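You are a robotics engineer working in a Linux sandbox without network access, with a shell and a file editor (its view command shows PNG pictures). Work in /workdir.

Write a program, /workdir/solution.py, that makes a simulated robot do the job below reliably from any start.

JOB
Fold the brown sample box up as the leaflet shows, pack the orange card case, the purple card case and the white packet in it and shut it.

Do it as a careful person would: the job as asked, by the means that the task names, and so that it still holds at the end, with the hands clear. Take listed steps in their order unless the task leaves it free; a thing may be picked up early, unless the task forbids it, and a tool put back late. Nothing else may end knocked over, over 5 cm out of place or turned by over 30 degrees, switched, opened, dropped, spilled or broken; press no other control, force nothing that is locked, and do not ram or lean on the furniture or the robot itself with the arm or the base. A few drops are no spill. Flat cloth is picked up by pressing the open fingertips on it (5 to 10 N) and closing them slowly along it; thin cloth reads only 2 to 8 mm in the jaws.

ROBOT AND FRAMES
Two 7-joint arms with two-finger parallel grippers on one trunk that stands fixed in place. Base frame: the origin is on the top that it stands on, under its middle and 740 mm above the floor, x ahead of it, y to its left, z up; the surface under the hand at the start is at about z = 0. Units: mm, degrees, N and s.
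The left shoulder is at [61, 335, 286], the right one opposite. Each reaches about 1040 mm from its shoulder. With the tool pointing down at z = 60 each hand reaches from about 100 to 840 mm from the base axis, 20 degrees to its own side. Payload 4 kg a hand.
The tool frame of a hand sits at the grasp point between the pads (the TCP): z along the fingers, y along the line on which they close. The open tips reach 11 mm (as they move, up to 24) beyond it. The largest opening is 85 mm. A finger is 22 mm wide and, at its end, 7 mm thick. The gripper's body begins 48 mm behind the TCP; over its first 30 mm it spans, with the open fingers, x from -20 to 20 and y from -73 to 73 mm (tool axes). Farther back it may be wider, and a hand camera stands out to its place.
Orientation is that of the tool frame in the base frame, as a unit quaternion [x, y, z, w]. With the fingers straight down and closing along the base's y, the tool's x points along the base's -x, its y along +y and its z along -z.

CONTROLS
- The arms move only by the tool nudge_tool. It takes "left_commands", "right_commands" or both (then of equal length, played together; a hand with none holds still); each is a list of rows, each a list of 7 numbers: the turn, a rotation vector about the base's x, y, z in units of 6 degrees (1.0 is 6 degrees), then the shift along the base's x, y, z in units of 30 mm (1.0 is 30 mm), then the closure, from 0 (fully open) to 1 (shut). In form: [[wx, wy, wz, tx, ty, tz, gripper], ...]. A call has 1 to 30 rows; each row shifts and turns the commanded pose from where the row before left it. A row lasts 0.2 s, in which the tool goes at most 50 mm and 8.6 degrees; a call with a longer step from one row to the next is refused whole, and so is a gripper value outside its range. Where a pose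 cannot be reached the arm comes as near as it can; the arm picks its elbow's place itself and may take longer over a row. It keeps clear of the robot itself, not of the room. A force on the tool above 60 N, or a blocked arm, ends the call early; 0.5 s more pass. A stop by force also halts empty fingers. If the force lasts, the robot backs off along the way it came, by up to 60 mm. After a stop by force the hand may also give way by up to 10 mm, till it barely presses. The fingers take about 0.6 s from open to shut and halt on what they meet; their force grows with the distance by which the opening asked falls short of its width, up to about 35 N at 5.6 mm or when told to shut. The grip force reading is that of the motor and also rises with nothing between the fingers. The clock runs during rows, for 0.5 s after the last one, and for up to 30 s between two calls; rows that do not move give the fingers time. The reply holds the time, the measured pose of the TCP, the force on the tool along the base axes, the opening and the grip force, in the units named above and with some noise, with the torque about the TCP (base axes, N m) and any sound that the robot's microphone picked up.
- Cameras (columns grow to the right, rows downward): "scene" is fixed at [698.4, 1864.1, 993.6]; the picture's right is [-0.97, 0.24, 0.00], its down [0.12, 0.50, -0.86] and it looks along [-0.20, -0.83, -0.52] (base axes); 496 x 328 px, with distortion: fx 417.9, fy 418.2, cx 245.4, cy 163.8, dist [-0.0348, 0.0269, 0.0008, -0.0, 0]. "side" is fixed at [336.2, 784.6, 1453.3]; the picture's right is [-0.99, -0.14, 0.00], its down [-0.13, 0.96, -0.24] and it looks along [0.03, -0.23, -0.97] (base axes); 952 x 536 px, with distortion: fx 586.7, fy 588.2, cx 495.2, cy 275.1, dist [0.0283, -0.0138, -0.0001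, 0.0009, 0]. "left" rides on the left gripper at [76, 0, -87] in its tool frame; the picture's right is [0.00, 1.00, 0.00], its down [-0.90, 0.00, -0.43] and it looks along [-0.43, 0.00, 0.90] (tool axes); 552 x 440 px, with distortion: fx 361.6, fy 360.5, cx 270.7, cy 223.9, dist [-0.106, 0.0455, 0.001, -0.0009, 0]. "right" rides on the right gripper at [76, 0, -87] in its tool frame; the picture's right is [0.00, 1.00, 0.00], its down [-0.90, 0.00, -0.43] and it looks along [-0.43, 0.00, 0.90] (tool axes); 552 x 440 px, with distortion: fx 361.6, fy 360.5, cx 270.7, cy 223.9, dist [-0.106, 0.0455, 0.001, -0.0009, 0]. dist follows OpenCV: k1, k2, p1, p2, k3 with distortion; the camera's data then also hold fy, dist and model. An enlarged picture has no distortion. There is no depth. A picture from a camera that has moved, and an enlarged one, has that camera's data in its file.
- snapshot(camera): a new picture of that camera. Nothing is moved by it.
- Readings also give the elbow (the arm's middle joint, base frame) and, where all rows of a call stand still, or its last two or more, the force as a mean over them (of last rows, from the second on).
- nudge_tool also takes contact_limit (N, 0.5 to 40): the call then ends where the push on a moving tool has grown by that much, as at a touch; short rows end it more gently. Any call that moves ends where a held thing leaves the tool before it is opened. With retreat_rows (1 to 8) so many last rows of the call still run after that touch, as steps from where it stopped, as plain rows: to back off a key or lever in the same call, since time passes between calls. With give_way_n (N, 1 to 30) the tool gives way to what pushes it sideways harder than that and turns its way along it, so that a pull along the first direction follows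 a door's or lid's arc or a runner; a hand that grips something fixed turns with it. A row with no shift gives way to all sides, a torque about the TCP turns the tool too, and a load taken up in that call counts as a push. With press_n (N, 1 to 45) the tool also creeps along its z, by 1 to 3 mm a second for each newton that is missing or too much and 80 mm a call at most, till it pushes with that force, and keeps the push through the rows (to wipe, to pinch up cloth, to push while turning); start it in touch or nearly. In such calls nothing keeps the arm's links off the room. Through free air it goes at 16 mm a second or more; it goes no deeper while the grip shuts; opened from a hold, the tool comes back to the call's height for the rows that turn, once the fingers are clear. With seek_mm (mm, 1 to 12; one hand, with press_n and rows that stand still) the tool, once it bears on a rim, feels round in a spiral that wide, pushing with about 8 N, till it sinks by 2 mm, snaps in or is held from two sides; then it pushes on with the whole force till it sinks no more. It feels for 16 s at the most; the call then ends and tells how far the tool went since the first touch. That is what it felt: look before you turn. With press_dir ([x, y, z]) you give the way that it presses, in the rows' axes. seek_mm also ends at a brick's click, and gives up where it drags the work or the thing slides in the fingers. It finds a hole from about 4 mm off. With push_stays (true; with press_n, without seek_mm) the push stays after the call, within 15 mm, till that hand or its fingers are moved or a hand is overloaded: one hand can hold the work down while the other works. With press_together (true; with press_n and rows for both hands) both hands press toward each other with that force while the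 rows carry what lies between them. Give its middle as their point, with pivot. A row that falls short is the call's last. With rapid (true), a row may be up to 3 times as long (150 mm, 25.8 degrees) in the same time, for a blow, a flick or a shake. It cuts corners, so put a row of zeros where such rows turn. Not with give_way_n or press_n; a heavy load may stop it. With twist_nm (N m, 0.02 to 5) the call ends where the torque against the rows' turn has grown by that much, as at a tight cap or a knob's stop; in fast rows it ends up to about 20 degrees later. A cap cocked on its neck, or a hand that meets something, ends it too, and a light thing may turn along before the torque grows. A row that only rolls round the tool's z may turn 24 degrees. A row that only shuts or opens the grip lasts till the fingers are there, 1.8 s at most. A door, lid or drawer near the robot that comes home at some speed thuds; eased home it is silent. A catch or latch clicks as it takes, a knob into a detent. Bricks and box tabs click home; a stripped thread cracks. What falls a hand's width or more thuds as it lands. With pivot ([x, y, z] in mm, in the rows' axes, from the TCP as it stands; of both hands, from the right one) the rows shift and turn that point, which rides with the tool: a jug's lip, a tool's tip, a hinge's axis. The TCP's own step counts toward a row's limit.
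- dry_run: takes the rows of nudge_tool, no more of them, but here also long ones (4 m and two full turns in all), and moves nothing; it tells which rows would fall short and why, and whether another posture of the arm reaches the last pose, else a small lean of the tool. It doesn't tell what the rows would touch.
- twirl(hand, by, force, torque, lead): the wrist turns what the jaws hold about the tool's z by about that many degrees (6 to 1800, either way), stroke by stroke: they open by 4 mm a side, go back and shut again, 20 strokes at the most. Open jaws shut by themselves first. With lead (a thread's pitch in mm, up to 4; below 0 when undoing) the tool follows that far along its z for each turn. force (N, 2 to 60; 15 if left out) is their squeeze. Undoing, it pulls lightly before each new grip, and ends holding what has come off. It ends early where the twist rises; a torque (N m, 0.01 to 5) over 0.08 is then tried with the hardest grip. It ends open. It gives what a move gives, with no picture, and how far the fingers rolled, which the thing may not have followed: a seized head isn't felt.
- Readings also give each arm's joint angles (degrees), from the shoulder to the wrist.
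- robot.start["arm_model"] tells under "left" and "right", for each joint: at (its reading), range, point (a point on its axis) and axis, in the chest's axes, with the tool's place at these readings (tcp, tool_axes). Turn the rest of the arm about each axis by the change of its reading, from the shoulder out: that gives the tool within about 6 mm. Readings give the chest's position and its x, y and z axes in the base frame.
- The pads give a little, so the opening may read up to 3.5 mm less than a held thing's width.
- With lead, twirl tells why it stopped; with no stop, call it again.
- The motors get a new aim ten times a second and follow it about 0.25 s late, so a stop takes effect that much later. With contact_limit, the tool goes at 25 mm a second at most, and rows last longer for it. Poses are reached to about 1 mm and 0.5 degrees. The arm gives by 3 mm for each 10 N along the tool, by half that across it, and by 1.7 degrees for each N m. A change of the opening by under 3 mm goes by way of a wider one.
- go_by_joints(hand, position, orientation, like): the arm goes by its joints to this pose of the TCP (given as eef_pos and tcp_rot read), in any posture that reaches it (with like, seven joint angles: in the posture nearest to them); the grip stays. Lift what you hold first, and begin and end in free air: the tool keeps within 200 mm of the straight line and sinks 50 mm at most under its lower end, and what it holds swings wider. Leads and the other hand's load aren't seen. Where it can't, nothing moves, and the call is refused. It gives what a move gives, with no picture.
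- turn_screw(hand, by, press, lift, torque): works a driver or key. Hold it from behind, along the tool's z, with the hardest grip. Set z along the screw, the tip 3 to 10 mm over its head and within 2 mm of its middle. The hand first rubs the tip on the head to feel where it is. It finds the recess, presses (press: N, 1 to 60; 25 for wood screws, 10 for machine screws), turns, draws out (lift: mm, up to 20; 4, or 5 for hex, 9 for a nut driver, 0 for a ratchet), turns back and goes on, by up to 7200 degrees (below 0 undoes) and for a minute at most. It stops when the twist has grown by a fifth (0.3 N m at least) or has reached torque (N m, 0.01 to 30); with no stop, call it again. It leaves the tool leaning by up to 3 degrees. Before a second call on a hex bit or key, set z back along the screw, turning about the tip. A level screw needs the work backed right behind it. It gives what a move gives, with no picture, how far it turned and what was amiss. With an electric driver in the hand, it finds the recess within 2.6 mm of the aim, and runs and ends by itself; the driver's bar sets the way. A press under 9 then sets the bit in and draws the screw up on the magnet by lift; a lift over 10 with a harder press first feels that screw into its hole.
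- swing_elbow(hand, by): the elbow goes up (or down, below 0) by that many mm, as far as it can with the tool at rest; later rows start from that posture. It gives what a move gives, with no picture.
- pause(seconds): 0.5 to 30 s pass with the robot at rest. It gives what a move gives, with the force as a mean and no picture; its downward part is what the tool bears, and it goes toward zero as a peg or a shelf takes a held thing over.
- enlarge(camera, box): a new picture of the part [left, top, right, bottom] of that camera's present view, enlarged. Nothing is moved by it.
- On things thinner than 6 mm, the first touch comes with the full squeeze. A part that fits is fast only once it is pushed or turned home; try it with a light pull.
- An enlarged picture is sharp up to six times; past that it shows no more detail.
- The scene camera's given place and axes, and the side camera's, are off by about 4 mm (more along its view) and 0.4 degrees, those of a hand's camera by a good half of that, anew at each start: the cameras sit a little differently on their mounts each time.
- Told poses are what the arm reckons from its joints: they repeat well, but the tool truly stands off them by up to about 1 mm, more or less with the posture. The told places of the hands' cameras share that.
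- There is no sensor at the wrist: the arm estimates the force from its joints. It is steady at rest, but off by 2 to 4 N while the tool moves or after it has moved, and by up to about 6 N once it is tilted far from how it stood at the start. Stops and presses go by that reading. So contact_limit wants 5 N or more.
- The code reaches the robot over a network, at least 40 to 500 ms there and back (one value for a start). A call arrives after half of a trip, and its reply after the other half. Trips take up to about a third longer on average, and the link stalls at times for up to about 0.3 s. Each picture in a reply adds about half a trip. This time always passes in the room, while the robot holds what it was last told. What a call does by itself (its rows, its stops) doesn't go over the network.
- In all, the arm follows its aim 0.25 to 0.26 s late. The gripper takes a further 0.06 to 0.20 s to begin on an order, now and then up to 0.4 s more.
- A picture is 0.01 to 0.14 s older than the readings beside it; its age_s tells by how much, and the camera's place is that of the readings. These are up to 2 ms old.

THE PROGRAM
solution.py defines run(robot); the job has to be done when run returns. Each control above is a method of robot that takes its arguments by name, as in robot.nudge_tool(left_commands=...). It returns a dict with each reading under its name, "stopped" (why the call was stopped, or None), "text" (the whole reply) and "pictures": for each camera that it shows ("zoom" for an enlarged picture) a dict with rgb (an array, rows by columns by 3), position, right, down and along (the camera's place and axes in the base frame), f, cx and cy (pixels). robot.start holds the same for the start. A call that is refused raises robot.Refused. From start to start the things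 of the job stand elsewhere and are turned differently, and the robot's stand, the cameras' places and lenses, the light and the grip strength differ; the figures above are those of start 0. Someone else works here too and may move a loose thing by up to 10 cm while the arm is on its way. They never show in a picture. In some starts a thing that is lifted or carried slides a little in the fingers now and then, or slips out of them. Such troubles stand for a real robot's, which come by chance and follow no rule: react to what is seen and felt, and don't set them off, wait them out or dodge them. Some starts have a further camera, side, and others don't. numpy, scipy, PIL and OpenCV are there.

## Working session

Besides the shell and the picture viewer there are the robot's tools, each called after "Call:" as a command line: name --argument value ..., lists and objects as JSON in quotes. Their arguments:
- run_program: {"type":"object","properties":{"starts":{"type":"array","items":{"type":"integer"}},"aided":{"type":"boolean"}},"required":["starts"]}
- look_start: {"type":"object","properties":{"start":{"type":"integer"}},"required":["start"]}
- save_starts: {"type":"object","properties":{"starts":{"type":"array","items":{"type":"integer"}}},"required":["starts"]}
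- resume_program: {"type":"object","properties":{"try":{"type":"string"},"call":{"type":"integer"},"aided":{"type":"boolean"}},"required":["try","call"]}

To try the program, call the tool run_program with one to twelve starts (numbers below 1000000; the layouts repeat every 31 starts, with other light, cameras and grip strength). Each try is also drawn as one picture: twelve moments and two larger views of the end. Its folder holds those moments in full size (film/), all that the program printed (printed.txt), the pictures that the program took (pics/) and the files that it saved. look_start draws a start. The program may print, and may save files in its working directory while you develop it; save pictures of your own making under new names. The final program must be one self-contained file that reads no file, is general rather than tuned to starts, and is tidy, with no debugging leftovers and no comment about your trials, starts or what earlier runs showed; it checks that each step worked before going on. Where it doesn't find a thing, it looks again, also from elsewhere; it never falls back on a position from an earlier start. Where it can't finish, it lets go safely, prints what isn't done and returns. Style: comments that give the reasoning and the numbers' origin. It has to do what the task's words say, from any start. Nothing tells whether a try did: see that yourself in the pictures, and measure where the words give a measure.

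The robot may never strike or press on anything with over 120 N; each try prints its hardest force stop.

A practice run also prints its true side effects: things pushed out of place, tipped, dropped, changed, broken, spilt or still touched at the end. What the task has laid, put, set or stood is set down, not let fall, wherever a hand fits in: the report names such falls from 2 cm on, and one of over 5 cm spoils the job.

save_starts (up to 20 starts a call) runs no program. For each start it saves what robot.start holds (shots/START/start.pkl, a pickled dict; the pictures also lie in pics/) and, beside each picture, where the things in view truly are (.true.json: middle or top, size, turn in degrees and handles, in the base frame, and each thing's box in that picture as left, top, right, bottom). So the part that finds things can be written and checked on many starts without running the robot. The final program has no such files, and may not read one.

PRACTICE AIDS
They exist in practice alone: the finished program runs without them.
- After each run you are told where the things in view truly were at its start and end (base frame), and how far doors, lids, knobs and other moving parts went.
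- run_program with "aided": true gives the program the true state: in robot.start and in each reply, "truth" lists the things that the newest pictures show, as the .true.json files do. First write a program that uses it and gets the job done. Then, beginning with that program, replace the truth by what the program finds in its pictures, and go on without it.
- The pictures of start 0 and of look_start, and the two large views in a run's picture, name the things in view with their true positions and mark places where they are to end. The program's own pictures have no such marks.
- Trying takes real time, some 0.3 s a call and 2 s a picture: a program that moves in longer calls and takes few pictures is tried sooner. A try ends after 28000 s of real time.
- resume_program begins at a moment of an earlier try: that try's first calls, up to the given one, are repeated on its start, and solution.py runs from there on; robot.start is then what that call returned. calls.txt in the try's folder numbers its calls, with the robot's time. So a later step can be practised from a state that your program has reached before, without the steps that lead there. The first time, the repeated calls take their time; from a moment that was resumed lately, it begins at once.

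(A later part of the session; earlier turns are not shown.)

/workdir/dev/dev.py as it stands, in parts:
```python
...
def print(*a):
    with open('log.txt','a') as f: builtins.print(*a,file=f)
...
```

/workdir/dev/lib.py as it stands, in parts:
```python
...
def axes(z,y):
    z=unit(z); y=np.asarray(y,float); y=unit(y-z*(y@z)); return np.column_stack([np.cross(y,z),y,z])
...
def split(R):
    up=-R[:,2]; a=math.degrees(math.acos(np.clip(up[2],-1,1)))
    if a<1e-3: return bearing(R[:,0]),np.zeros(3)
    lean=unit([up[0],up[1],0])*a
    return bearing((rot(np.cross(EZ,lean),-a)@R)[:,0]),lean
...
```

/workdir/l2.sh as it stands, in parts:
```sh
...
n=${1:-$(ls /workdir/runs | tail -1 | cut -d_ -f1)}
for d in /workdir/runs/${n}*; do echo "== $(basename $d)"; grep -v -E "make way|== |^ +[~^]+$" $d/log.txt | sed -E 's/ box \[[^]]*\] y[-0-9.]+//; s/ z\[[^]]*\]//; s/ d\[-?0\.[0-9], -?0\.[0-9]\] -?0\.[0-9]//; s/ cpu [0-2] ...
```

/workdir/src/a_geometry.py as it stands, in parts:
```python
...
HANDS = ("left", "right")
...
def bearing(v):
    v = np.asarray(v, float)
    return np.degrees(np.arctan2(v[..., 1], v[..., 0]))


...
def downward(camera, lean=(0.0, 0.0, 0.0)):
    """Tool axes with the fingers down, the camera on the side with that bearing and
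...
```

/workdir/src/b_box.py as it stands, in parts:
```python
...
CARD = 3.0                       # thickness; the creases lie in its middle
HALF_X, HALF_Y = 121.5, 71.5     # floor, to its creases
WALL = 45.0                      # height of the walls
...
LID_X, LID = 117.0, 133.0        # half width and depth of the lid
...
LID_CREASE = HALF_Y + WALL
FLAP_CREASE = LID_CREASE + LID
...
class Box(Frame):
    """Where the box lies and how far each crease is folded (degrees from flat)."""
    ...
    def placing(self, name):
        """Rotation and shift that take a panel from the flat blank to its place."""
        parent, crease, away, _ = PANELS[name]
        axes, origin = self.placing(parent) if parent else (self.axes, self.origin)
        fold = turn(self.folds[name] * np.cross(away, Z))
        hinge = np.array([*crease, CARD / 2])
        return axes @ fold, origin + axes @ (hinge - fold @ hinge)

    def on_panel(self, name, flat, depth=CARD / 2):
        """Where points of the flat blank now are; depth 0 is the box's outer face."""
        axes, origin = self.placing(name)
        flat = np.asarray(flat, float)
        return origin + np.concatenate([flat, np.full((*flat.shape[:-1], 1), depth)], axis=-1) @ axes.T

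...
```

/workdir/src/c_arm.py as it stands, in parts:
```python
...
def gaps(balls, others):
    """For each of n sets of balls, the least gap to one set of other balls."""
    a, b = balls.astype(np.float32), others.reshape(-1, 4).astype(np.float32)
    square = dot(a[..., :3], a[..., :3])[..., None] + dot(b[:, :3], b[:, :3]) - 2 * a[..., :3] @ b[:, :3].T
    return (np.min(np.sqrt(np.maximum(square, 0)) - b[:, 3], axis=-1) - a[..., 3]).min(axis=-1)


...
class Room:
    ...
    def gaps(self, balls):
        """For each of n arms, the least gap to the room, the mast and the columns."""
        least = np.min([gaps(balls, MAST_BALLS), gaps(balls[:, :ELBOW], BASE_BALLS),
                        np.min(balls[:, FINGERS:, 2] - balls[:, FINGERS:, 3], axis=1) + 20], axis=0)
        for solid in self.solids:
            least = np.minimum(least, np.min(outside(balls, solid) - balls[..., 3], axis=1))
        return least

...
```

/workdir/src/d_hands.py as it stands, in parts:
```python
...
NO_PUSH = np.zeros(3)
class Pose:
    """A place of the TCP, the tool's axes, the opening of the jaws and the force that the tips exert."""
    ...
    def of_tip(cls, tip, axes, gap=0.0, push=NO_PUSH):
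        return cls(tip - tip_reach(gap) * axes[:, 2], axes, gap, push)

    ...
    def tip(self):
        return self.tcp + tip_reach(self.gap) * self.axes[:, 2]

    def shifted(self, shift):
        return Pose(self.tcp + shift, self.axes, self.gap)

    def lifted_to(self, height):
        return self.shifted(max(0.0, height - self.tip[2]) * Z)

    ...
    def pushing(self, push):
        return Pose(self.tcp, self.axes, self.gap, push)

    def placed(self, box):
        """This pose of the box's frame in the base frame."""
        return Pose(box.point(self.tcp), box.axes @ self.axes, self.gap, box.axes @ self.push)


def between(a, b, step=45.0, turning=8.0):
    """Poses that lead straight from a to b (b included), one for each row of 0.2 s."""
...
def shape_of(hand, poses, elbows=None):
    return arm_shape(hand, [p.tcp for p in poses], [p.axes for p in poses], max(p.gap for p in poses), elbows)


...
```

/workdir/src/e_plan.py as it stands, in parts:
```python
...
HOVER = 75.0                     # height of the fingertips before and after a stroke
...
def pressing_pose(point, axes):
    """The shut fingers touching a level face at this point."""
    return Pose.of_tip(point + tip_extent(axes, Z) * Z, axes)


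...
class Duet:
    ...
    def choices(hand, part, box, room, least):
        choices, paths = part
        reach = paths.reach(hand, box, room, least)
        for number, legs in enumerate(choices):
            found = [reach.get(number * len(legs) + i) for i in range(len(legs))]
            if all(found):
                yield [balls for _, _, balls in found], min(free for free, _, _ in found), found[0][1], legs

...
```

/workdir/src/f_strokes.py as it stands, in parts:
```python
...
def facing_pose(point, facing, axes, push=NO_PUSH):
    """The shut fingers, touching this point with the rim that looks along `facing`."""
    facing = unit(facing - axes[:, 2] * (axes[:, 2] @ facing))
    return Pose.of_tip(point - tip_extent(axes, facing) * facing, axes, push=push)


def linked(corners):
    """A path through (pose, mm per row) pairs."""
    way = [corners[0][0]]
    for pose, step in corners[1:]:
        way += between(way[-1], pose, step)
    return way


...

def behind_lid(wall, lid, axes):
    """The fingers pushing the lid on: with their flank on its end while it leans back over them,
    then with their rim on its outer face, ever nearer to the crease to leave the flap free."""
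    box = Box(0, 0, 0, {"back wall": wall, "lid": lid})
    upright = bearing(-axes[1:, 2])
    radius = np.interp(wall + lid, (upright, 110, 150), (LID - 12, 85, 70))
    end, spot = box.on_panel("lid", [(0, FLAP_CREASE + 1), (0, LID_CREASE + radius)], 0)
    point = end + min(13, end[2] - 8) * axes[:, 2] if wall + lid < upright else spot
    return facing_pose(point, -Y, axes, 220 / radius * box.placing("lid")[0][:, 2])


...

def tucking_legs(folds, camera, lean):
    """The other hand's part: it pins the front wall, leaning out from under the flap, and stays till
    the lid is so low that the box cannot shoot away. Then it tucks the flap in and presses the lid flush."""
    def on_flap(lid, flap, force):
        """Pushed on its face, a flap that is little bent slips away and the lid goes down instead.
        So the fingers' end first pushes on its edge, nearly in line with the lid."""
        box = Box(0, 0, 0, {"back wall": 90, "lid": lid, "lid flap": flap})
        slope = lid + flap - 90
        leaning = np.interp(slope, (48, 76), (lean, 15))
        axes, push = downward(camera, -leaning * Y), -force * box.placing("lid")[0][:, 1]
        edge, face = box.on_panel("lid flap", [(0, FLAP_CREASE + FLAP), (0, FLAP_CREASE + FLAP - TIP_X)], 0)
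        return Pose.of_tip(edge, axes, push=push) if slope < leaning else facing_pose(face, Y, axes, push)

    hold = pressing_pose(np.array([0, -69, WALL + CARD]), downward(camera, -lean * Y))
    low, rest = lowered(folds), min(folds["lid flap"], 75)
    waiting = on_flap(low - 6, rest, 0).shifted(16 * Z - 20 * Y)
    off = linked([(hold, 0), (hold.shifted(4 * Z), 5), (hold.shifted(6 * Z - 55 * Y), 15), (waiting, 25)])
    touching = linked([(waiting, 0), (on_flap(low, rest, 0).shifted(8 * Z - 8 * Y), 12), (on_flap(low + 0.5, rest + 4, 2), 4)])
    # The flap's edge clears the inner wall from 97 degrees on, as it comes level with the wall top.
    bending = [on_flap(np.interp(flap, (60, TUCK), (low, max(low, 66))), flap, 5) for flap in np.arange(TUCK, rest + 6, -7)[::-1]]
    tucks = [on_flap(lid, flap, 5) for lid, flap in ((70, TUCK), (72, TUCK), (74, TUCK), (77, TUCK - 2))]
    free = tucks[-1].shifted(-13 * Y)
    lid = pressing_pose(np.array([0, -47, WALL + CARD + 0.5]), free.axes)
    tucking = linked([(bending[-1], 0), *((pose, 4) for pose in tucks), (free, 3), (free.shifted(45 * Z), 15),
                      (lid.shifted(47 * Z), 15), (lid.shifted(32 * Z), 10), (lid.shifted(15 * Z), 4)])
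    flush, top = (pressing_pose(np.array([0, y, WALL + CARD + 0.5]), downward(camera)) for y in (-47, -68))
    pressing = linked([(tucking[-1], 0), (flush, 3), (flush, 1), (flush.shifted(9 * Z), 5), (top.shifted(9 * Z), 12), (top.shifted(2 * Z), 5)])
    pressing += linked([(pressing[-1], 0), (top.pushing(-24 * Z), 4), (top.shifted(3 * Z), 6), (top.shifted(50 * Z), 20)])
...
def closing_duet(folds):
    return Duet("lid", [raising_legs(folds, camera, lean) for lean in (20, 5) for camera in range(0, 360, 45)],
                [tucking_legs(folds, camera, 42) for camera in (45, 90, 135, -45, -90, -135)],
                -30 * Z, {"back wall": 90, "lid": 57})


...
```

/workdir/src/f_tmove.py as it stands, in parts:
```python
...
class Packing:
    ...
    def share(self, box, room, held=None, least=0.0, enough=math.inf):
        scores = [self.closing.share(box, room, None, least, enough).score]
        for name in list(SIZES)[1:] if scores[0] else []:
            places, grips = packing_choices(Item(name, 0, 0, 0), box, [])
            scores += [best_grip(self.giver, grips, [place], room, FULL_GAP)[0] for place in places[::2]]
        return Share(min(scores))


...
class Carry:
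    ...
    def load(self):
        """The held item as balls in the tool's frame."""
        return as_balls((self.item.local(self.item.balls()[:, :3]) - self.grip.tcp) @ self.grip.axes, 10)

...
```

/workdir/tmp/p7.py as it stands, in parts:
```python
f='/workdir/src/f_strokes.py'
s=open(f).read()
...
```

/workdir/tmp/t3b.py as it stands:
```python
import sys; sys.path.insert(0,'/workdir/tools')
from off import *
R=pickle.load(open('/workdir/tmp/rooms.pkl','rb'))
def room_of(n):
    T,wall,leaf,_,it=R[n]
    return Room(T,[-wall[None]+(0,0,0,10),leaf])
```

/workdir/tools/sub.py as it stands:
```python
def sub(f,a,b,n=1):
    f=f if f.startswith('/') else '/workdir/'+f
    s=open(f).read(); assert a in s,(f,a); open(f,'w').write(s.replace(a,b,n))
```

```bash
cd /workdir; sed -n '1,75p' src/c_arm.py
```

```text
# ---------------------------------------------------------------- the arms and the room

# Link lengths and joint ranges follow robot.start["arm_model"].
SHOULDER = {"left": np.array([60.0, 330.0, 286.0]), "right": np.array([60.0, -330.0, 286.0])}
UPPER_ARM, FOREARM, WRIST = 420.8, 314.4, 309.5
FOLDED_REACH = 243.0             # shoulder to wrist with the elbow at its 145 degree limit
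# N mm per radian, and mm per N for the tool itself: fitted to presses on the table in many postures.
JOINT_STIFFNESS = np.array([890e3] * 4 + [516e3] * 3)
GIVE_ALONG, GIVE_ACROSS = 0.28, 0.08
MOST_LEAD = 35.0                 # the robot counts as blocked when it is sent 40 mm beyond where it is
FULL_GAP = 85.0
TIP_X, TIP_Y = 11.0, 6.3         # half size of the two shut fingertips; one finger is TIP_Y thick

# The hand and the mast as balls (x, y, z, radius), fitted to their pictures.
HAND_BALLS = np.array([
    (0, 0, -85, 42), (0, 0, -130, 44), (0, 42, -65, 24), (0, -42, -65, 24),
    (80, 0, -98, 28), (-50, 0, -115, 18), (50, 0, -168, 36),
    (0, 0, -175, 44), (0, 0, -220, 46), (0, 0, -265, 48), (0, 0, -WRIST, 54)], float)
MAST_BALLS = np.array([(0, 0, 30, 45), (35, 0, 75, 32), (-70, 0, 65, 36)]
                      + [(10 - 0.25 * z, 0, z, 26) for z in range(100, 1000, 45)], float)
# The links' balls as shares of wrist, elbow and shoulder, and the arms' columns. They are a little
# larger than the arms look, since the robot refuses to bring its own parts closer than that.
LINK_BALLS = np.array([(1 - t, t, 0, 53) for t in (0.2, 0.4, 0.6, 0.8)] + [(0, 1 - t, t, 60) for t in np.arange(6) / 6])
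BASE_BALLS = np.array([(*SHOULDER[hand][:2], z, 62) for hand in HANDS for z in (40, 120, 200, 286)])
FEET = [(60, 330, 50), (60, -330, 50), (15, 0, 55), (-60, 0, 45)]      # of the arms and the mast
FINGERS, GRIPPER, ELBOW = 4, 11, 19     # an arm's balls run from the fingers by the gripper to the elbow


def tip_reach(gap):
    """How far the fingertips stand beyond the TCP: they swing on 57.5 mm links."""
    return math.sqrt(57.5 ** 2 - (gap / 2 - 5.7) ** 2) - 33.8


def tip_extent(axes, direction):
    """How far the shut fingertips' rim stands out from the tool's axis in a direction."""
    return TIP_X * np.abs(direction @ axes[:, 0]) + TIP_Y * np.abs(direction @ axes[:, 1])


def arm_posture(hand, tcp, axes, elbow=None):
    """For tool poses (n of them): the wrist, the elbow, the slack to the joint limits in mm and the
    last joint's roll. The elbow is taken at its highest place unless it is given."""
    shoulder, along = SHOULDER[hand], axes[:, :, 2]
    wrist = tcp - WRIST * along
    out = wrist - shoulder
    reach = np.sqrt(dot(out, out))
    if elbow is None:
        toward = out / reach[:, None]
        ahead = np.clip((UPPER_ARM ** 2 - FOREARM ** 2 + reach ** 2) / (2 * reach), -UPPER_ARM, UPPER_ARM)
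        elbow = shoulder + ahead[:, None] * toward + np.sqrt(UPPER_ARM ** 2 - ahead ** 2)[:, None] * unit(Z - toward * toward[:, 2:])
    forearm = np.einsum("ni,nij->jn", unit(wrist - elbow), axes)
    bend, roll = np.degrees(np.arccos(np.clip(forearm[2], -1, 1))), bearing(forearm.T)
    # The wrist bends by 117 degrees at most. The elbow is thrown aside when the wrist is nearly
    # straight or right over the shoulder, and from about 150 degrees of roll on.
    return wrist, elbow, np.min([UPPER_ARM + FOREARM - reach, reach - FOLDED_REACH, np.hypot(out[:, 0], out[:, 1]) - 130,
                                 4 * (117 - bend), 4 * (bend - 22), 2 * (150 - np.abs(roll))], axis=0), roll


def hand_balls(tcp, axes, gap=0.0):
    """The hand as balls, for n tool poses."""
    fingers = [(0, s * y, tip_reach(gap) - back, radius) for s in (-1, 1) for y, back, radius in ((gap / 2, 14, 11), (gap * 0.37 + 20, 52, 18))]
    return placed_balls(np.vstack([fingers, HAND_BALLS]), tcp, axes)


def placed_balls(local, tcp, axes):
    balls = np.repeat(local[None], len(tcp), axis=0)
    balls[..., :3] = tcp[:, None] + local[:, :3] @ axes.transpose(0, 2, 1)
    return balls


def arm_shape(hand, tcp, axes, gap=0.0, elbow=None):
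    """The moving part of the arm as balls, and the slack to its joint limits."""
    tcp, axes = np.reshape(tcp, (-1, 3)), np.reshape(axes, (-1, 3, 3))
    wrist, elbow, slack, _ = arm_posture(hand, tcp, axes, elbow)
    joints = np.stack(np.broadcast_arrays(wrist, elbow, SHOULDER[hand]), axis=1)
```

```bash
cd /workdir; sed -n '/^class Itinerary/,/^class Carry/p' src/f_tmove.py; cat tools/sim.py | head -70
```

```text
class Itinerary:
    """Finds the places to which the box is slid so that each step has room."""

    def __init__(self, room, steps, giver):
        self.room, self.agenda = room, []
        folds = Box(0, 0, 0).folds
        for step in steps:
            self.agenda.append((step(folds), folds))
            folds = {**folds, **self.agenda[-1][0].leaves}
        self.agenda.append((Packing(folds, giver), folds))
        spots = np.random.default_rng(1).uniform((100, -560, -180), (680, 560, 180), (60000, 3))
        footings = (spots * (1, 1, 0))[:, None] + np.vstack([FOOTING, BLANK_MIDDLE]) @ turn(np.outer(spots[:, 2], Z)).transpose(0, 2, 1)
        self.spots = spots[(outside(footings, room.table).max(axis=1) < 0) & (room.floor_gaps(footings).min(axis=1) > 25)][:6000]
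        self.suits = functools.cache(self.suits)

    def suits(self, step, spot):
        stroke, folds = self.agenda[step]
        place = Box(*self.spots[spot], folds)
        return well_placed(place, self.room) and stroke.share(place, self.room, least=ROOMY, enough=ROOMY).score > ROOMY

    def next_slide(self, box, first, fixed=()):
        """The slide to the nearest place where the most steps from `first` on can be done in a row,
        and their number. If no such place is in reach, a slide toward one."""
        def costs(frame):
            return np.linalg.norm(self.spots[:, :2] - frame.origin[:2], axis=1) / 60 + np.abs(wrap(self.spots[:, 2] - frame.yaw)) / 20

        best, count, beyond, failures = None, 0, None, 0
        for spot in np.argsort(costs(box)):
            if first + count == len(self.agenda) or failures > 60:
                break
            # The furthest step is asked first: it is the one that other places failed at.
            if all(self.suits(step, spot) for step in range(first + count, first - 1, -1)):
                slide = Slide(box, box.at(*self.spots[spot]), self.room, fixed)
                beyond = beyond or slide.target
                failures += not slide.hand
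                while slide.hand and first + count < len(self.agenda) and self.suits(first + count, spot):
                    best, count = slide, count + 1
        if beyond and not best:
            nearer = np.flatnonzero(costs(beyond) < 0.7 * costs(beyond)[costs(box).argmin()])
            halfway = (box.at(*self.spots[spot]) for spot in nearer[np.argsort(np.maximum(costs(box), costs(beyond))[nearer])])
            slides = (Slide(box, place, self.room, fixed) for place in halfway if well_placed(place, self.room))
            best = next((slide for slide in itertools.islice(slides, 100) if slide.hand), None)
        return best, count

    def slides(self, box, first, fixed=()):
        """The slides from here to the end of the job, as far as they can be foreseen."""
        slides = []
        while first < len(self.agenda) and len(slides) < 8:
            slide, count = self.next_slide(box, first, fixed)
            if slide is None:
                break
            slides.append(slide)
            first += count
            box = slide.target.folded(self.agenda[min(first, len(self.agenda) - 1)][1])
        return slides


class Carry:
# kinematic rehearsal of the whole job without the robot: python3 sim.py [-v] [-s seed] n...
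import sys; sys.path.insert(0,'/workdir/tmp'); sys.path.insert(0,'/workdir/tools')
import os; os.environ['OMP_NUM_THREADS']=os.environ['OPENBLAS_NUM_THREADS']='1'
import t3b
from t3b import *
import off, traceback
off.yielding=lambda posture,pose: NO_PUSH
def rehearse(self,angles,poses):
    el=arm_posture(self.hand,np.array([p.tcp for p in poses]),np.array([p.axes for p in poses]))[1]
    return [([e]*7,None) for e in el]
Chain.rehearse=rehearse
class Kin(FakeRobot):
    def __init__(s,n):
        super().__init__(n); s.r={k:v for k,v in s.start.items() if k.startswith(HANDS)}; s.t=0; s.job=None; s.width=dict.fromkeys(HANDS,0); s.calls=0
    def out(s): s.calls+=1; return {**s.r,'stopped':None,'text':''}
    def swing_elbow(s,hand,by): return s.out()
    def nudge_tool(s,**k):
        for h in HANDS:
            for row in k.get(h+'_commands',[]):
                p=np.array(s.r[h+'_eef_pos'])+30*np.array(row[3:6]); A=turn(6*np.array(row[:3]))@Rotation.from_quat(s.r[h+'_tcp_rot']).as_matrix(); g=85*(1-row[6])
                if g>s.width[h]: s.width[h]=0
                if g<s.r[h+'_finger_gap']:
                    for it in s.job.items.values():
                        if np.linalg.norm(it.origin-p)<35 and g<40<s.r[h+'_finger_gap']: s.width[h]=np.abs(A[:,1]@it.axes)@it.size
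                s.r.update({h+'_eef_pos':p,h+'_tcp_rot':Rotation.from_matrix(A).as_quat(),h+'_finger_gap':max(g,s.width[h]),h+'_elbow':arm_posture(h,p[None],A[None])[1][0]}); s.t+=.2
        s.t+=.9
        return s.out()
Hands.force=lambda s,h: -s.aim[h].push
def r1(v): return np.round(v).astype(int).tolist()
LOG=[]
def talk(cls,name,fmt,after=None):
    f=getattr(cls,name)
    def g(j,*a,**k):
        if fmt: LOG.append(fmt(j,*a,**k))
        r=f(j,*a,**k)
        if after: LOG.append(after(j,r,*a,**k))
        return r
    setattr(cls,name,g)
talk(Job,'prepare',None,lambda j,p,u:f'{"".join(w[0] for w in u.name.split())}{p.score:.0f}')
talk(Job,'slide',lambda j,s:f'|{s.hand[0]}{r1(s.target.origin[:2])}y{s.target.yaw:.0f}')
talk(Job,'bring',lambda j,p,*a:f'{p.hand[0]}:{p.item.name[0]}{p.score:.0f}'+('IN' if p.boxed else f'{r1(p.item.origin[:2])}>{r1(p.target.origin[:2])}'))
def simulate(n,seed=0,verbose=False):
    rng=np.random.default_rng(seed*100+n); r=Kin(n); j=r.job=Job(r); t0=time.process_time(); LOG.clear()
    for h in HANDS: j.hands.chains[h].hand=h
    j.room=room_of(n); j.box=Box(*POSES[str(n)]); j.items={k:Item(k,*c,y) for k,(c,y) in R[n][4].items()}; j.hands.clicks=2
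    if seed: j.room=Room(j.room.table+np.c_[np.zeros((4,3)),rng.normal(0,5,4)],[s+np.c_[np.zeros((len(s),3)),s[:,:3]@(*rng.normal(0,8,2),0)] for s in j.room.solids]); j.box=j.box.at(*j.box.origin[:2]+rng.normal(0,1.5,2),j.box.yaw+rng.normal(0,.4))
    looks=[0]; last=[j.box]; when=rng.integers(1,8) if seed else -1
    def look(expected=(),**k):
        looks[0]+=1; r.t+=1.5
        if not wall_grips(j.box) and not expected and moved(last[0],j.box)>3: j.box=j.box.at(*(last[0].origin*.35+j.box.origin*.65)[:2],j.box.yaw)
        if looks[0]==when:
            name=list(j.items)[rng.integers(len(j.items))]; it=j.items[name]
            for _ in range(50):
                new=Item(name,*(it.origin+rng.uniform(40,100)*level(rng.uniform(0,360)))[:2],it.yaw+rng.uniform(-30,30))
                if not in_the_way(new,[j.box],5) and j.room.floor_gaps(new.balls()).min()>25 and outside(new.origin,j.room.table)<-70 and all(np.linalg.norm(o.origin-new.origin)>115 for o in j.items.values() if o is not it):
                    j.items[name]=new; LOG.append(f'!{name[0]}'); break
        j.box=last[0]=j.box.folded(dict(expected))
    j.look=look; res='ok'
    try: j.limber(); j.fold_up(); j.pack(); j.shut(); j.withdraw()
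    except Exception as e:
        res='FAIL '+repr(e)+' '+'>'.join(f.name for f in traceback.extract_tb(e.__traceback__)[1:] if f.name!='g')
        if not isinstance(e,Trouble): traceback.print_exc()
    print(f'{n}/{seed} {res} t{r.t:.0f} looks {looks[0]} cpu {time.process_time()-t0:.0f}',*(LOG if verbose or res!='ok' else [f'slides {sum(l[0]=="|" for l in LOG)} parks {sum(">" in l for l in LOG)}']),flush=True)
    return j
if __name__=='__main__':
    import argparse,multiprocessing
    p=argparse.ArgumentParser(); p.add_argument('-v',action='store_true'); p.add_argument('-s',type=int,default=0); p.add_argument('n',type=int,nargs='*'); a=p.parse_args()
    def one(n): simulate(n,a.s,a.v)
    with multiprocessing.get_context('fork').Pool(2) as P: P.map(one,a.n or range(31),1)
```

```bash
cd /workdir; sed -n '1,/^class Itinerary/p' src/f_tmove.py | sed -n '1,75p'; cat tools/off.py | head -40
```

```text
# ---------------------------------------------------------------- where to put things

ROOMY = 12.0                     # a stroke with this score leaves enough margin for the arms' sway
ENOUGH = 7.0                     # with this score it is still done where the box lies
BLANK_MIDDLE = np.array([0.0, 60.0, 0.0])


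@functools.cache
def tipped_tools(leans):
    """Tools that close along a frame's x and lean in the plane of their pads."""
    return [(downward(camera, lean * Y), 0.3 * abs(lean)) for camera in (90, -90) for lean in leans]


def best_grip(hand, grips, frames, room, gap):
    """Of grips (pose in a thing's frame, awkwardness), the roomiest for a thing that takes all
    these frames in turn. Returns its score and the grip."""
    tcp, axes, awkward = (np.array(values) for values in zip(*[(grip.tcp, grip.axes, awkward) for grip, awkward in grips]))
    tcp = np.stack([frame.point(tcp) for frame in frames], axis=1)
    axes = np.stack([frame.axes @ axes for frame in frames], axis=1)
    free = np.minimum(arm_posture(hand, tcp.reshape(-1, 3), axes.reshape(-1, 3, 3))[2].reshape(len(grips), -1).min(axis=1), AMPLE)
    kept = free > 0
    if not kept.any():
        return free.max(), None
    free[kept] = np.minimum(free[kept], room.gaps(arm_shape(hand, tcp[kept], axes[kept], gap)[0]).reshape(kept.sum(), -1).min(axis=1))
    scores = rating(free, awkward)
    return scores.max(), grips[scores.argmax()][0]


def wall_grips(box):
    """The pads on a standing side, low enough to hold it and with the knuckles above it."""
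    return [(Pose.of_tip(np.array([s * HALF_X, y, 16.0]), axes), awkward + 0.03 * abs(y))
            for side, s in SIDES.items() if box.folds[side + " side"] > 40
            for y in (-30, 0, 30) for axes, awkward in tipped_tools((0, -18, 18, -32, 32))]


@functools.cache
def dragging_grips():
    """The shut fingertips on the floor. They grip the card better than the table does (0.6 against
    0.42), so that the flat blank follows them, though it does not turn with them."""
    return [(pressing_pose(np.array([x, y, CARD]), downward(camera, lean)), 0.3 * np.linalg.norm(lean) + 0.03 * abs(y))
            for x in (-80, 0, 80) for y in (0, 180) for camera in range(0, 360, 90) for lean in LEANS[:1] + LEANS[9:17]]


def item_grips(item, leans=(0, -15, 15, -30, 30), across=0):
    """The pads low on an item's sides (`across` 0) or ends (1)."""
    tools = [(turn(90 * across * Z) @ axes, awkward) for axes, awkward in tipped_tools(leans)]
    return [(Pose.of_tip((5 + tip_extent(axes, Z)) * Z, axes, item.size[across]), awkward) for axes, awkward in tools]


def packing_choices(item, box, taken):
    """An item's possible places in the box, and its grips. The cases lie left and right, with room
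    for the knuckles toward the sides. The packet goes between them, so it is held by its ends."""
    if item.name == "white packet":
        spots, grips = [(0, 6)], item_grips(item, (0, -15, 15), 1)
    else:
        spots, grips = [(-63, 2), (63, 2)], item_grips(item, (0, -15, 15))
    points = [box.point((*spot, CARD)) for spot in spots]
    return [Item(item.name, *point[:2], box.yaw + half, CARD) for point in points for half in (0, 180)
            if all(np.linalg.norm(other.origin - point) > 40 for other in taken)], grips


def packed(item, box):
    """Whether an item lies on the floor of the folded box, clear of where the wings and the flap come down."""
    corners = box.local(item.point(grid((-0.5, 0.5), (-0.5, 0.5)).reshape(-1, 3) * item.size))
    return box.folds["inner wall"] > 60 and bool(np.all((corners[:, :2] > (-113, -55)) & (corners[:, :2] < (113, 65))))


class Packing:
    """Stands for the packing and the shutting among the strokes, since the packed box is not slid.
    The `giver` is the hand on whose side the items lie."""
    name = "packing"

    def __init__(self, folds, giver):
import sys,json,pickle,glob,time,builtins
import numpy as np
exec(''.join(open(f).read() for f in sorted(glob.glob('/workdir/src/*.py'))))
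POSES=json.load(open('/workdir/tools/poses.json'))
class FakeRobot:
    def __init__(s,n): s.start=pickle.load(open(f'/workdir/shots/{n}/start.pkl','rb'))
def start_views(n,cams=('scene','side')):
    r=FakeRobot(n); H=Hands(r); balls=np.vstack([H.shape(h) for h in HANDS]+[MAST_BALLS])
    return [View(r.start['pictures'][c],balls) for c in cams if c in r.start['pictures']]
def truths(n):
    T={}
    for f in glob.glob(f'/workdir/shots/{n}/pics/*.true.json'):
        for t in json.load(open(f))['things']: T[t['name']]=t
    return T
def sheet(ims,nx,w,name='/workdir/tmp/m.png'):
    ims=[cv2.resize(i,(w,int(w*ims[0].shape[0]/ims[0].shape[1])),interpolation=cv2.INTER_AREA) for i in ims]
    while len(ims)%nx: ims.append(ims[0]*0)
    cv2.imwrite(name,np.vstack([np.hstack(ims[i:i+nx]) for i in range(0,len(ims),nx)])[...,::-1])
def line(im,v,P,c,closed=True,k=1):
    P=np.array(P,float); Q=np.vstack([np.linspace(a,b,8) for a,b in zip(P,np.roll(P,-1,0) if closed else P[1:])])
    cv2.polylines(im,[np.round(((v.pixels(Q)+.5)*k-.5)*8).astype(np.int32)],False,c,1,cv2.LINE_AA,3)
def corners(T):
    return [np.r_[np.linalg.solve(np.array([T[i,:2],T[(i+1)%4,:2]]),[T[i,3],T[(i+1)%4,3]]),0] for i in range(4)]
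```

```bash
cd /workdir; cat > tmp/e1.py <<'E'
import sys; sys.path.insert(0,'/workdir/tools')
from sub import sub
f='/workdir/src/f_strokes.py'
s=open(f).read()
a=s.index('def behind_lid('); b=s.index('def tucking_legs(')
s=s[:a]+'''def behind(name, folds, radius, force, axes):
    """The fingers pushing the back wall or the lid on: with their flank on its end while it leans
    back over them, then with their rim on its outer face, `radius` from its crease."""
    box = Box(0, 0, 0, folds)
    crease, far = (LID_CREASE, FLAP_CREASE) if name == "lid" else (HALF_Y, LID_CREASE)
    end, spot = box.on_panel(name, [(0, far + 1), (0, crease + radius)], 0)
    leaning = sum(folds.values()) < bearing(-axes[1:, 2])
    point = end + min((far - crease) / 10 + 2, end[2] - 8) * axes[:, 2] if leaning else spot
    return facing_pose(point, -Y, axes, force * box.placing(name)[0][:, 2])


def lowered(folds):
    """The lid's angle at which the flap is taken in hand; it is lower already on a second try."""
    return np.clip(folds["lid"], 63, 70)


def raising_legs(folds, camera, lean):
    """One hand's part in shutting the box. The back ears wedge the wall, so that a push on the lid
    alone would bend the lid over and jam its wings on them. So the lid is only lifted out of the
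    way, and the wall itself is pushed up. Then the hand brings the lid over and pins it beside its
    crease: lightly while the flap is bent against the lid's spring, then hard enough to take that
    spring away."""
    def on_lid(wall, lid, radius):
        return behind("lid", {"back wall": wall, "lid": lid}, radius, 300 / radius, downward(camera, lean * Y))

    def on_wall(wall):
        return behind("back wall", {"back wall": wall}, WALL - 7, np.interp(wall, (35, 60), (7, 14)),
                      downward(camera, np.interp(wall, (55, 90), (35, 20)) * Y))

    wall, lid, low = folds["back wall"], folds["lid"], lowered(folds)
    touch = on_lid(wall, lid, LID - 14).pushing(NO_PUSH)
    beside = touch.shifted(32 * Y)          # beyond the flap, which overhangs the lid's end
    rising = linked([(beside.lifted_to(max(HOVER, beside.tip[2]) + 25), 0), (beside, 25), (touch, 8)])
    rising += [on_lid(wall + more / 2, lid + more / 2, LID - 14) for more in np.arange(80 - wall - lid, 0, -6)[::-1]]
    rising += linked([(rising[-1], 0), (on_wall(35).shifted(14 * Y + 6 * Z), 14), (on_wall(35), 6)])[1:]
    rising += [on_wall(angle) for angle in np.linspace(41, 90, 9)]
    bent = np.clip(lid + 15, 35, 57)
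    rising += linked([(rising[-1], 0), (on_lid(90, bent, 22), 8), (on_lid(90, bent, 70), 12)])[1:]
    rising += [on_lid(90, angle, 70) for angle in np.arange(57, bent, -5)[::-1]]
    over = on_lid(90, low, 70)
    pin = facing_pose(Box(0, 0, 0, {"back wall": 90, "lid": low}).on_panel("lid", (0, LID_CREASE + 10), 0), -Y, downward(camera))
    pinning = linked([(over, 0), (over.shifted(8 * Z + 5 * Y), 5), (pin.shifted(14 * Z + 3 * Y), 14), (pin.shifted(3 * Z), 5), (pin.pushing(-8 * Z), 4)])
    leaving = linked([(pin, 0), (pin.shifted(6 * Z), 4), (pin.shifted(50 * Z + 70 * Y), 25)])
    return [rising, [on_lid(90, low - 3, 70), over], pinning, between(pinning[-1], pin.pushing(-24 * Z), 4), leaving]


'''+s[b:]
s=s.replace('''    hold = pressing_pose(np.array([0, -69, WALL + CARD]), downward(camera, -lean * Y))
''','''    tuck = 105                              # the flap's edge clears the inner wall from 97 degrees on, and it lags by 8
    hold = Pose.of_tip(np.array([0, -HALF_Y - 1, WALL + CARD]), downward(camera, -lean * Y))
''')
s=s.replace('''    # The flap's edge clears the inner wall from 97 degrees on, as it comes level with the wall top.
''','').replace('TUCK','tuck')
s=s.replace('''-30 * Z, {"back wall": 90, "lid": 57})''','''(0, 7, -27), {"back wall": 90, "lid": 57})''')
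s=s.replace('''"""The other hand's part: it pins the front wall, leaning out from under the flap, and stays till
    the lid is so low that the box cannot shoot away.''','''"""The other hand's part: it pins the front wall's outer edge, leaning out from under the flap, and
    stays till the lid is so low that the box cannot shoot away.''')
open(f,'w').write(s)
E
python3 tmp/e1.py; sed -n '/^class Packing/,/^def sliding/p' src/f_tmove.py | head -40
cat > tmp/e2.py <<'E'
import sys; sys.path.insert(0,'/workdir/tools')
import os; os.environ['OMP_NUM_THREADS']=os.environ['OPENBLAS_NUM_THREADS']='1'
from off import *
def back(o):
    if isinstance(o,dict) and '__c' in o:
        x=object.__new__(globals()[o['__c']]); x.__dict__.update({k:back(v) for k,v in o.items() if k!='__c'}); return x
    if isinstance(o,dict): return {k:back(v) for k,v in o.items()}
    if isinstance(o,(list,tuple)): return type(o)(back(v) for v in o)
    return o
for s,c in ((0,501),(6,442),(7,493),(12,527),(14,442),(25,485),(1,521),(3,469),(13,422),(16,419)):
    d=f'/workdir/runs/078_start{s}/state/'; n=min(k for k in (int(f[:-4]) for f in os.listdir(d)) if k>=c)
    D=back(pickle.load(open(d+f'{n}.pkl','rb'))[2]); B=D['box']; k=closing_duet(B.folds); p=k.share(B,D['room'])
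    print(s,B.origin.round(),round(B.yaw),round(B.folds['back wall']),round(B.folds['lid']),round(p.score),p.worker,p.worker and (round(bearing(p.legs[0][0].axes[:,0])),p.legs[0][0].axes[:,2].round(2),len(p.legs[0])))
    if not p.worker:
        for h in HANDS: print(h,[len(list(k.choices(h,part,B,D['room'],-20))) for part in k.parts],[max([round(c[1]) for c in k.choices(h,part,B,D['room'],-50)],default=None) for part in k.parts])
E
timeout 200 python3 tmp/e2.py
```

```text
class Packing:
    """Stands for the packing and the shutting among the strokes, since the packed box is not slid.
    The `giver` is the hand on whose side the items lie."""
    name = "packing"

    def __init__(self, folds, giver):
        self.closing, self.giver = closing_duet(folds), giver

    def share(self, box, room, held=None, least=0.0, enough=math.inf):
        scores = [self.closing.share(box, room, None, least, enough).score]
        for name in list(SIZES)[1:] if scores[0] else []:
            places, grips = packing_choices(Item(name, 0, 0, 0), box, [])
            scores += [best_grip(self.giver, grips, [place], room, FULL_GAP)[0] for place in places[::2]]
        return Share(min(scores))


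def sliding(box, target, bow, count):
0 [339. 343.   0.] 143 8 0 0 None None
left [4, 4] [-18, 23]
right [0, 0] [-38, None]
6 [339. 343.   0.] 143 9 0 0 None None
left [4, 4] [-19, 23]
right [0, 0] [-37, None]
7 [ 355. -150.    0.] 77 11 0 12 left (180, array([ 0.  , -0.09, -1.  ]), 59)
12 [226. -21.   0.] -132 8 0 14 left (45, array([ 0.  , -0.09, -1.  ]), 60)
14 [ 353. -305.    0.] 36 9 0 0 None None
left [0, 0] [-40, None]
right [10, 4] [-4, 26]
25 [337. 343.   0.] 143 9 0 0 None None
left [4, 4] [-19, 23]
right [0, 0] [-37, None]
1 [334. 381.   0.] 152 8 0 0 None None
left [5, 4] [-13, 23]
right [0, 0] [None, None]
3 [227.   9.   0.] -127 13 0 26 left (90, array([ 0.  , -0.09, -1.  ]), 60)
13 [ 496. -223.    0.] 43 8 0 0 None None
left [0, 0] [None, None]
right [12, 5] [35, 35]
16 [ 502. -216.    0.] 48 7 0 0 None None
left [0, 0] [-45, None]
right [12, 5] [35, 31]
```

```bash
cd /workdir; for s in 13 16; do grep -E "slide|plan|== |carry" runs/078_start$s/log.txt | sed -E 's/ hold.*//; s/ worker//; s/ cam.*//; s/ z\[.*//; s/ at \[.*//' | tr '\n' ';' | cut -c1-1800; echo; done
cat > tmp/e3.py <<'E'
exec(open('/workdir/tmp/e2.py').read().split('for s,c in')[0])
for s,c,h in ((0,501,'right'),(1,521,'right'),(14,442,'left')):
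    d=f'/workdir/runs/078_start{s}/state/'; n=min(k for k in (int(f[:-4]) for f in os.listdir(d)) if k>=c)
    D=back(pickle.load(open(d+f'{n}.pkl','rb'))[2]); B=D['box']; room=D['room']
    print(s)
    for cam in range(-135,181,45):
        o=f'{cam:5d}'
        for L in (5,15,20,25,30,35):
            P=[behind("back wall",{"back wall":b},38,14,downward(cam,L*Y)).placed(B) for b in (35,60,90)]
            balls,slack=shape_of(h,P); g=room.gaps(balls).min()
            o+=f'  L{L}: {slack.min():4.0f}/{g:4.0f}'
        print(o)
E
timeout 200 python3 tmp/e3.py
```

```text
[2] == left side;[9] -- carry white packet by right s26 from [194, -367, 3] to [200, -545, 0] y-107;[33]    plan 29 left;[40] == right side;[57] -- carry orange card case by right s35 from [515, -406, 0] to [550, -475, 0] y151;[70] -- slide to [467, -177] y43 by left;[98]    plan 32 left;[105] == right side;[111]    plan 40 left;[116] == left front ear;[128]    plan 15 right;[134] == left front ear;[134] -- slide to [467, -177] y43 by left;[160]    plan 24 right;[165] == right front ear;[177]    plan 35 right;[183] == front wall;[195]    plan 29 right;[201] == inner wall;[213]    plan 27 right;[220] == left back ear;[233]    plan 24 left;[239] == right back ear;[245]    plan 33 left;[251] == back wall;[263]    plan 28 right;[269] == left lid wing;[283]    plan 23 left;[289] == right lid wing;[295]    plan 33 left;[301] == lid flap;[316]    plan 26 right;[322] -- slide to [497, -222] y43 by right;[347] -- carry orange card case by right s35 from [550, -474, 0] to [541, -178, 3] y43;[362] -- carry orange card case by right s35 from [553, -459, 0] to [541, -178, 3] y43;[386] -- carry purple card case by right s30 from [398, -512, 0] to [449, -264, 3] y43;[408] -- carry white packet by right s16 from [200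, -544, 0] to [492, -218, 3] y43;[422] == lid;    plan = self.prepare(stroke);

[2] == left side;[14]    plan 12 right;[21] == right side;[30] -- carry orange card case by left s35 from [284, -243, 0] to [270, -335, 0] y-78;[51] -- carry purple card case by right s26 from [246, -93, 0] to [340, -440, 0] y-201;[74] -- carry white packet by right s26 from [103, -167, 0] to [235, -510, 0] y-45;[87] -- slide to [467, -177] y43 by right;[114]    plan 32 left;[121] == left front ear;[135]    plan 14 right;[141] == right front ear;[153]    plan 35 right;[159] == front wall;[172]    plan 30 right;[178] == inner wall;[190]    plan 26 right;[197] == left back ear;[209]    plan 21 left;[215] == right back ear;[221]    plan 32 left;[227] == back wall;[239]    plan 28 right;[245] == left lid wing;[262]    plan 21 left;[268] == right lid wing;[281]    plan 31 left;[287] == lid flap;[300]    plan 27 right;[306] -- slide to [497, -222] y43 by right;[330] -- carry orange card case by left s34 from [270, -334, 0] to [542, -177, 3] y43;[350] -- carry purple card case by right s26 from [339, -440, 0] to [340, -440, 0] y114;[371] -- carry purple card case by right s30 from [340, -441, 0] to [449, -263, 3] y43;[385] -- slide to [502, -216] y48 by left;[406] -- carry white packet by right s30 from [234, -509, 0] to [498, -212, 3] y48;[419] == lid;    plan = self.prepare(stroke);

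0
 -135  L5:  103/  41  L15:   32/  51  L20:   -2/  55  L25:  -31/  57  L30:  -42/  58  L35:  -49/  57
  -90  L5:  104/  41  L15:   33/  51  L20:   -1/  55  L25:  -30/  57  L30:  -42/  58  L35:  -36/  57
  -45  L5:  103/  41  L15:   32/  51  L20:   -2/  55  L25:  -31/  57  L30:  -42/  58  L35:  -36/  57
    0  L5:  105/  40  L15:   35/  50  L20:    1/  48  L25:  -28/  46  L30:  -42/  45  L35:  -37/  45
   45  L5:   66/  41  L15:   32/  51  L20:   -2/  55  L25:  -31/  57  L30:  -42/  58  L35:  -36/  57
   90  L5:  -24/  41  L15:  -11/  51  L20:   -1/  55  L25:  -30/  57  L30:  -42/  58  L35:  -36/  57
  135  L5:   -9/  41  L15:  -27/  51  L20:  -46/  55  L25:  -59/  57  L30:  -42/  58  L35:  -36/  57
  180  L5:   81/  40  L15:   35/  51  L20:    1/  54  L25:  -28/  56  L30:  -45/  57  L35:  -37/  57
1
 -135  L5:   81/ 101  L15:   42/  91  L20:    4/  85  L25:  -34/  79  L30:  -65/  73  L35:  -65/  66
  -90  L5:   80/  97  L15:   43/  95  L20:    5/  94  L25:  -33/  92  L30:  -64/  87  L35:  -65/  82
  -45  L5:   81/  99  L15:   42/  90  L20:    4/  85  L25:  -34/  79  L30:  -65/  73  L35:  -65/  66
    0  L5:   75/  58  L15:   46/  53  L20:    8/  51  L25:  -30/  50  L30:  -62/  50  L35:  -65/  50
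   45  L5:   46/  74  L15:   42/  74  L20:    4/  73  L25:  -34/  74  L30:  -65/  73  L35:  -65/  66
   90  L5:  -44/  97  L15:  -39/  95  L20:  -34/  94  L25:  -33/  84  L30:  -64/  73  L35:  -65/  61
  135  L5:   13/ 101  L15:    6/  91  L20:   -2/  85  L25:  -34/  79  L30:  -65/  73  L35:  -65/  66
  180  L5:   75/  99  L15:   46/  89  L20:    8/  83  L25:  -30/  76  L30:  -62/  69  L35:  -65/  62
14
 -135  L5:   85/ 101  L15:   13/  91  L20:  -22/  85  L25:  -50/  79  L30:  -52/  73  L35:  -37/  66
  -90  L5:   86/ 103  L15:   14/  99  L20:  -21/  96  L25:  -49/  92  L30:  -52/  87  L35:  -38/  82
  -45  L5:   85/ 101  L15:   13/  91  L20:  -22/  85  L25:  -50/  79  L30:  -52/  73  L35:  -50/  66
    0  L5:   89/ 100  L15:   17/  89  L20:  -18/  83  L25:  -47/  76  L30:  -52/  69  L35:  -40/  62
   45  L5:   -1/ 101  L15:  -18/  91  L20:  -41/  85  L25:  -57/  79  L30:  -52/  73  L35:  -37/  66
   90  L5:  -31/ 103  L15:  -19/  99  L20:  -21/  96  L25:  -49/  84  L30:  -52/  73  L35:  -38/  61
  135  L5:   59/ 101  L15:   13/  91  L20:  -22/  85  L25:  -50/  79  L30:  -52/  73  L35:  -37/  66
  180  L5:   89/  84  L15:   17/  82  L20:  -18/  82  L25:  -47/  76  L30:  -52/  69  L35:  -40/  62
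```

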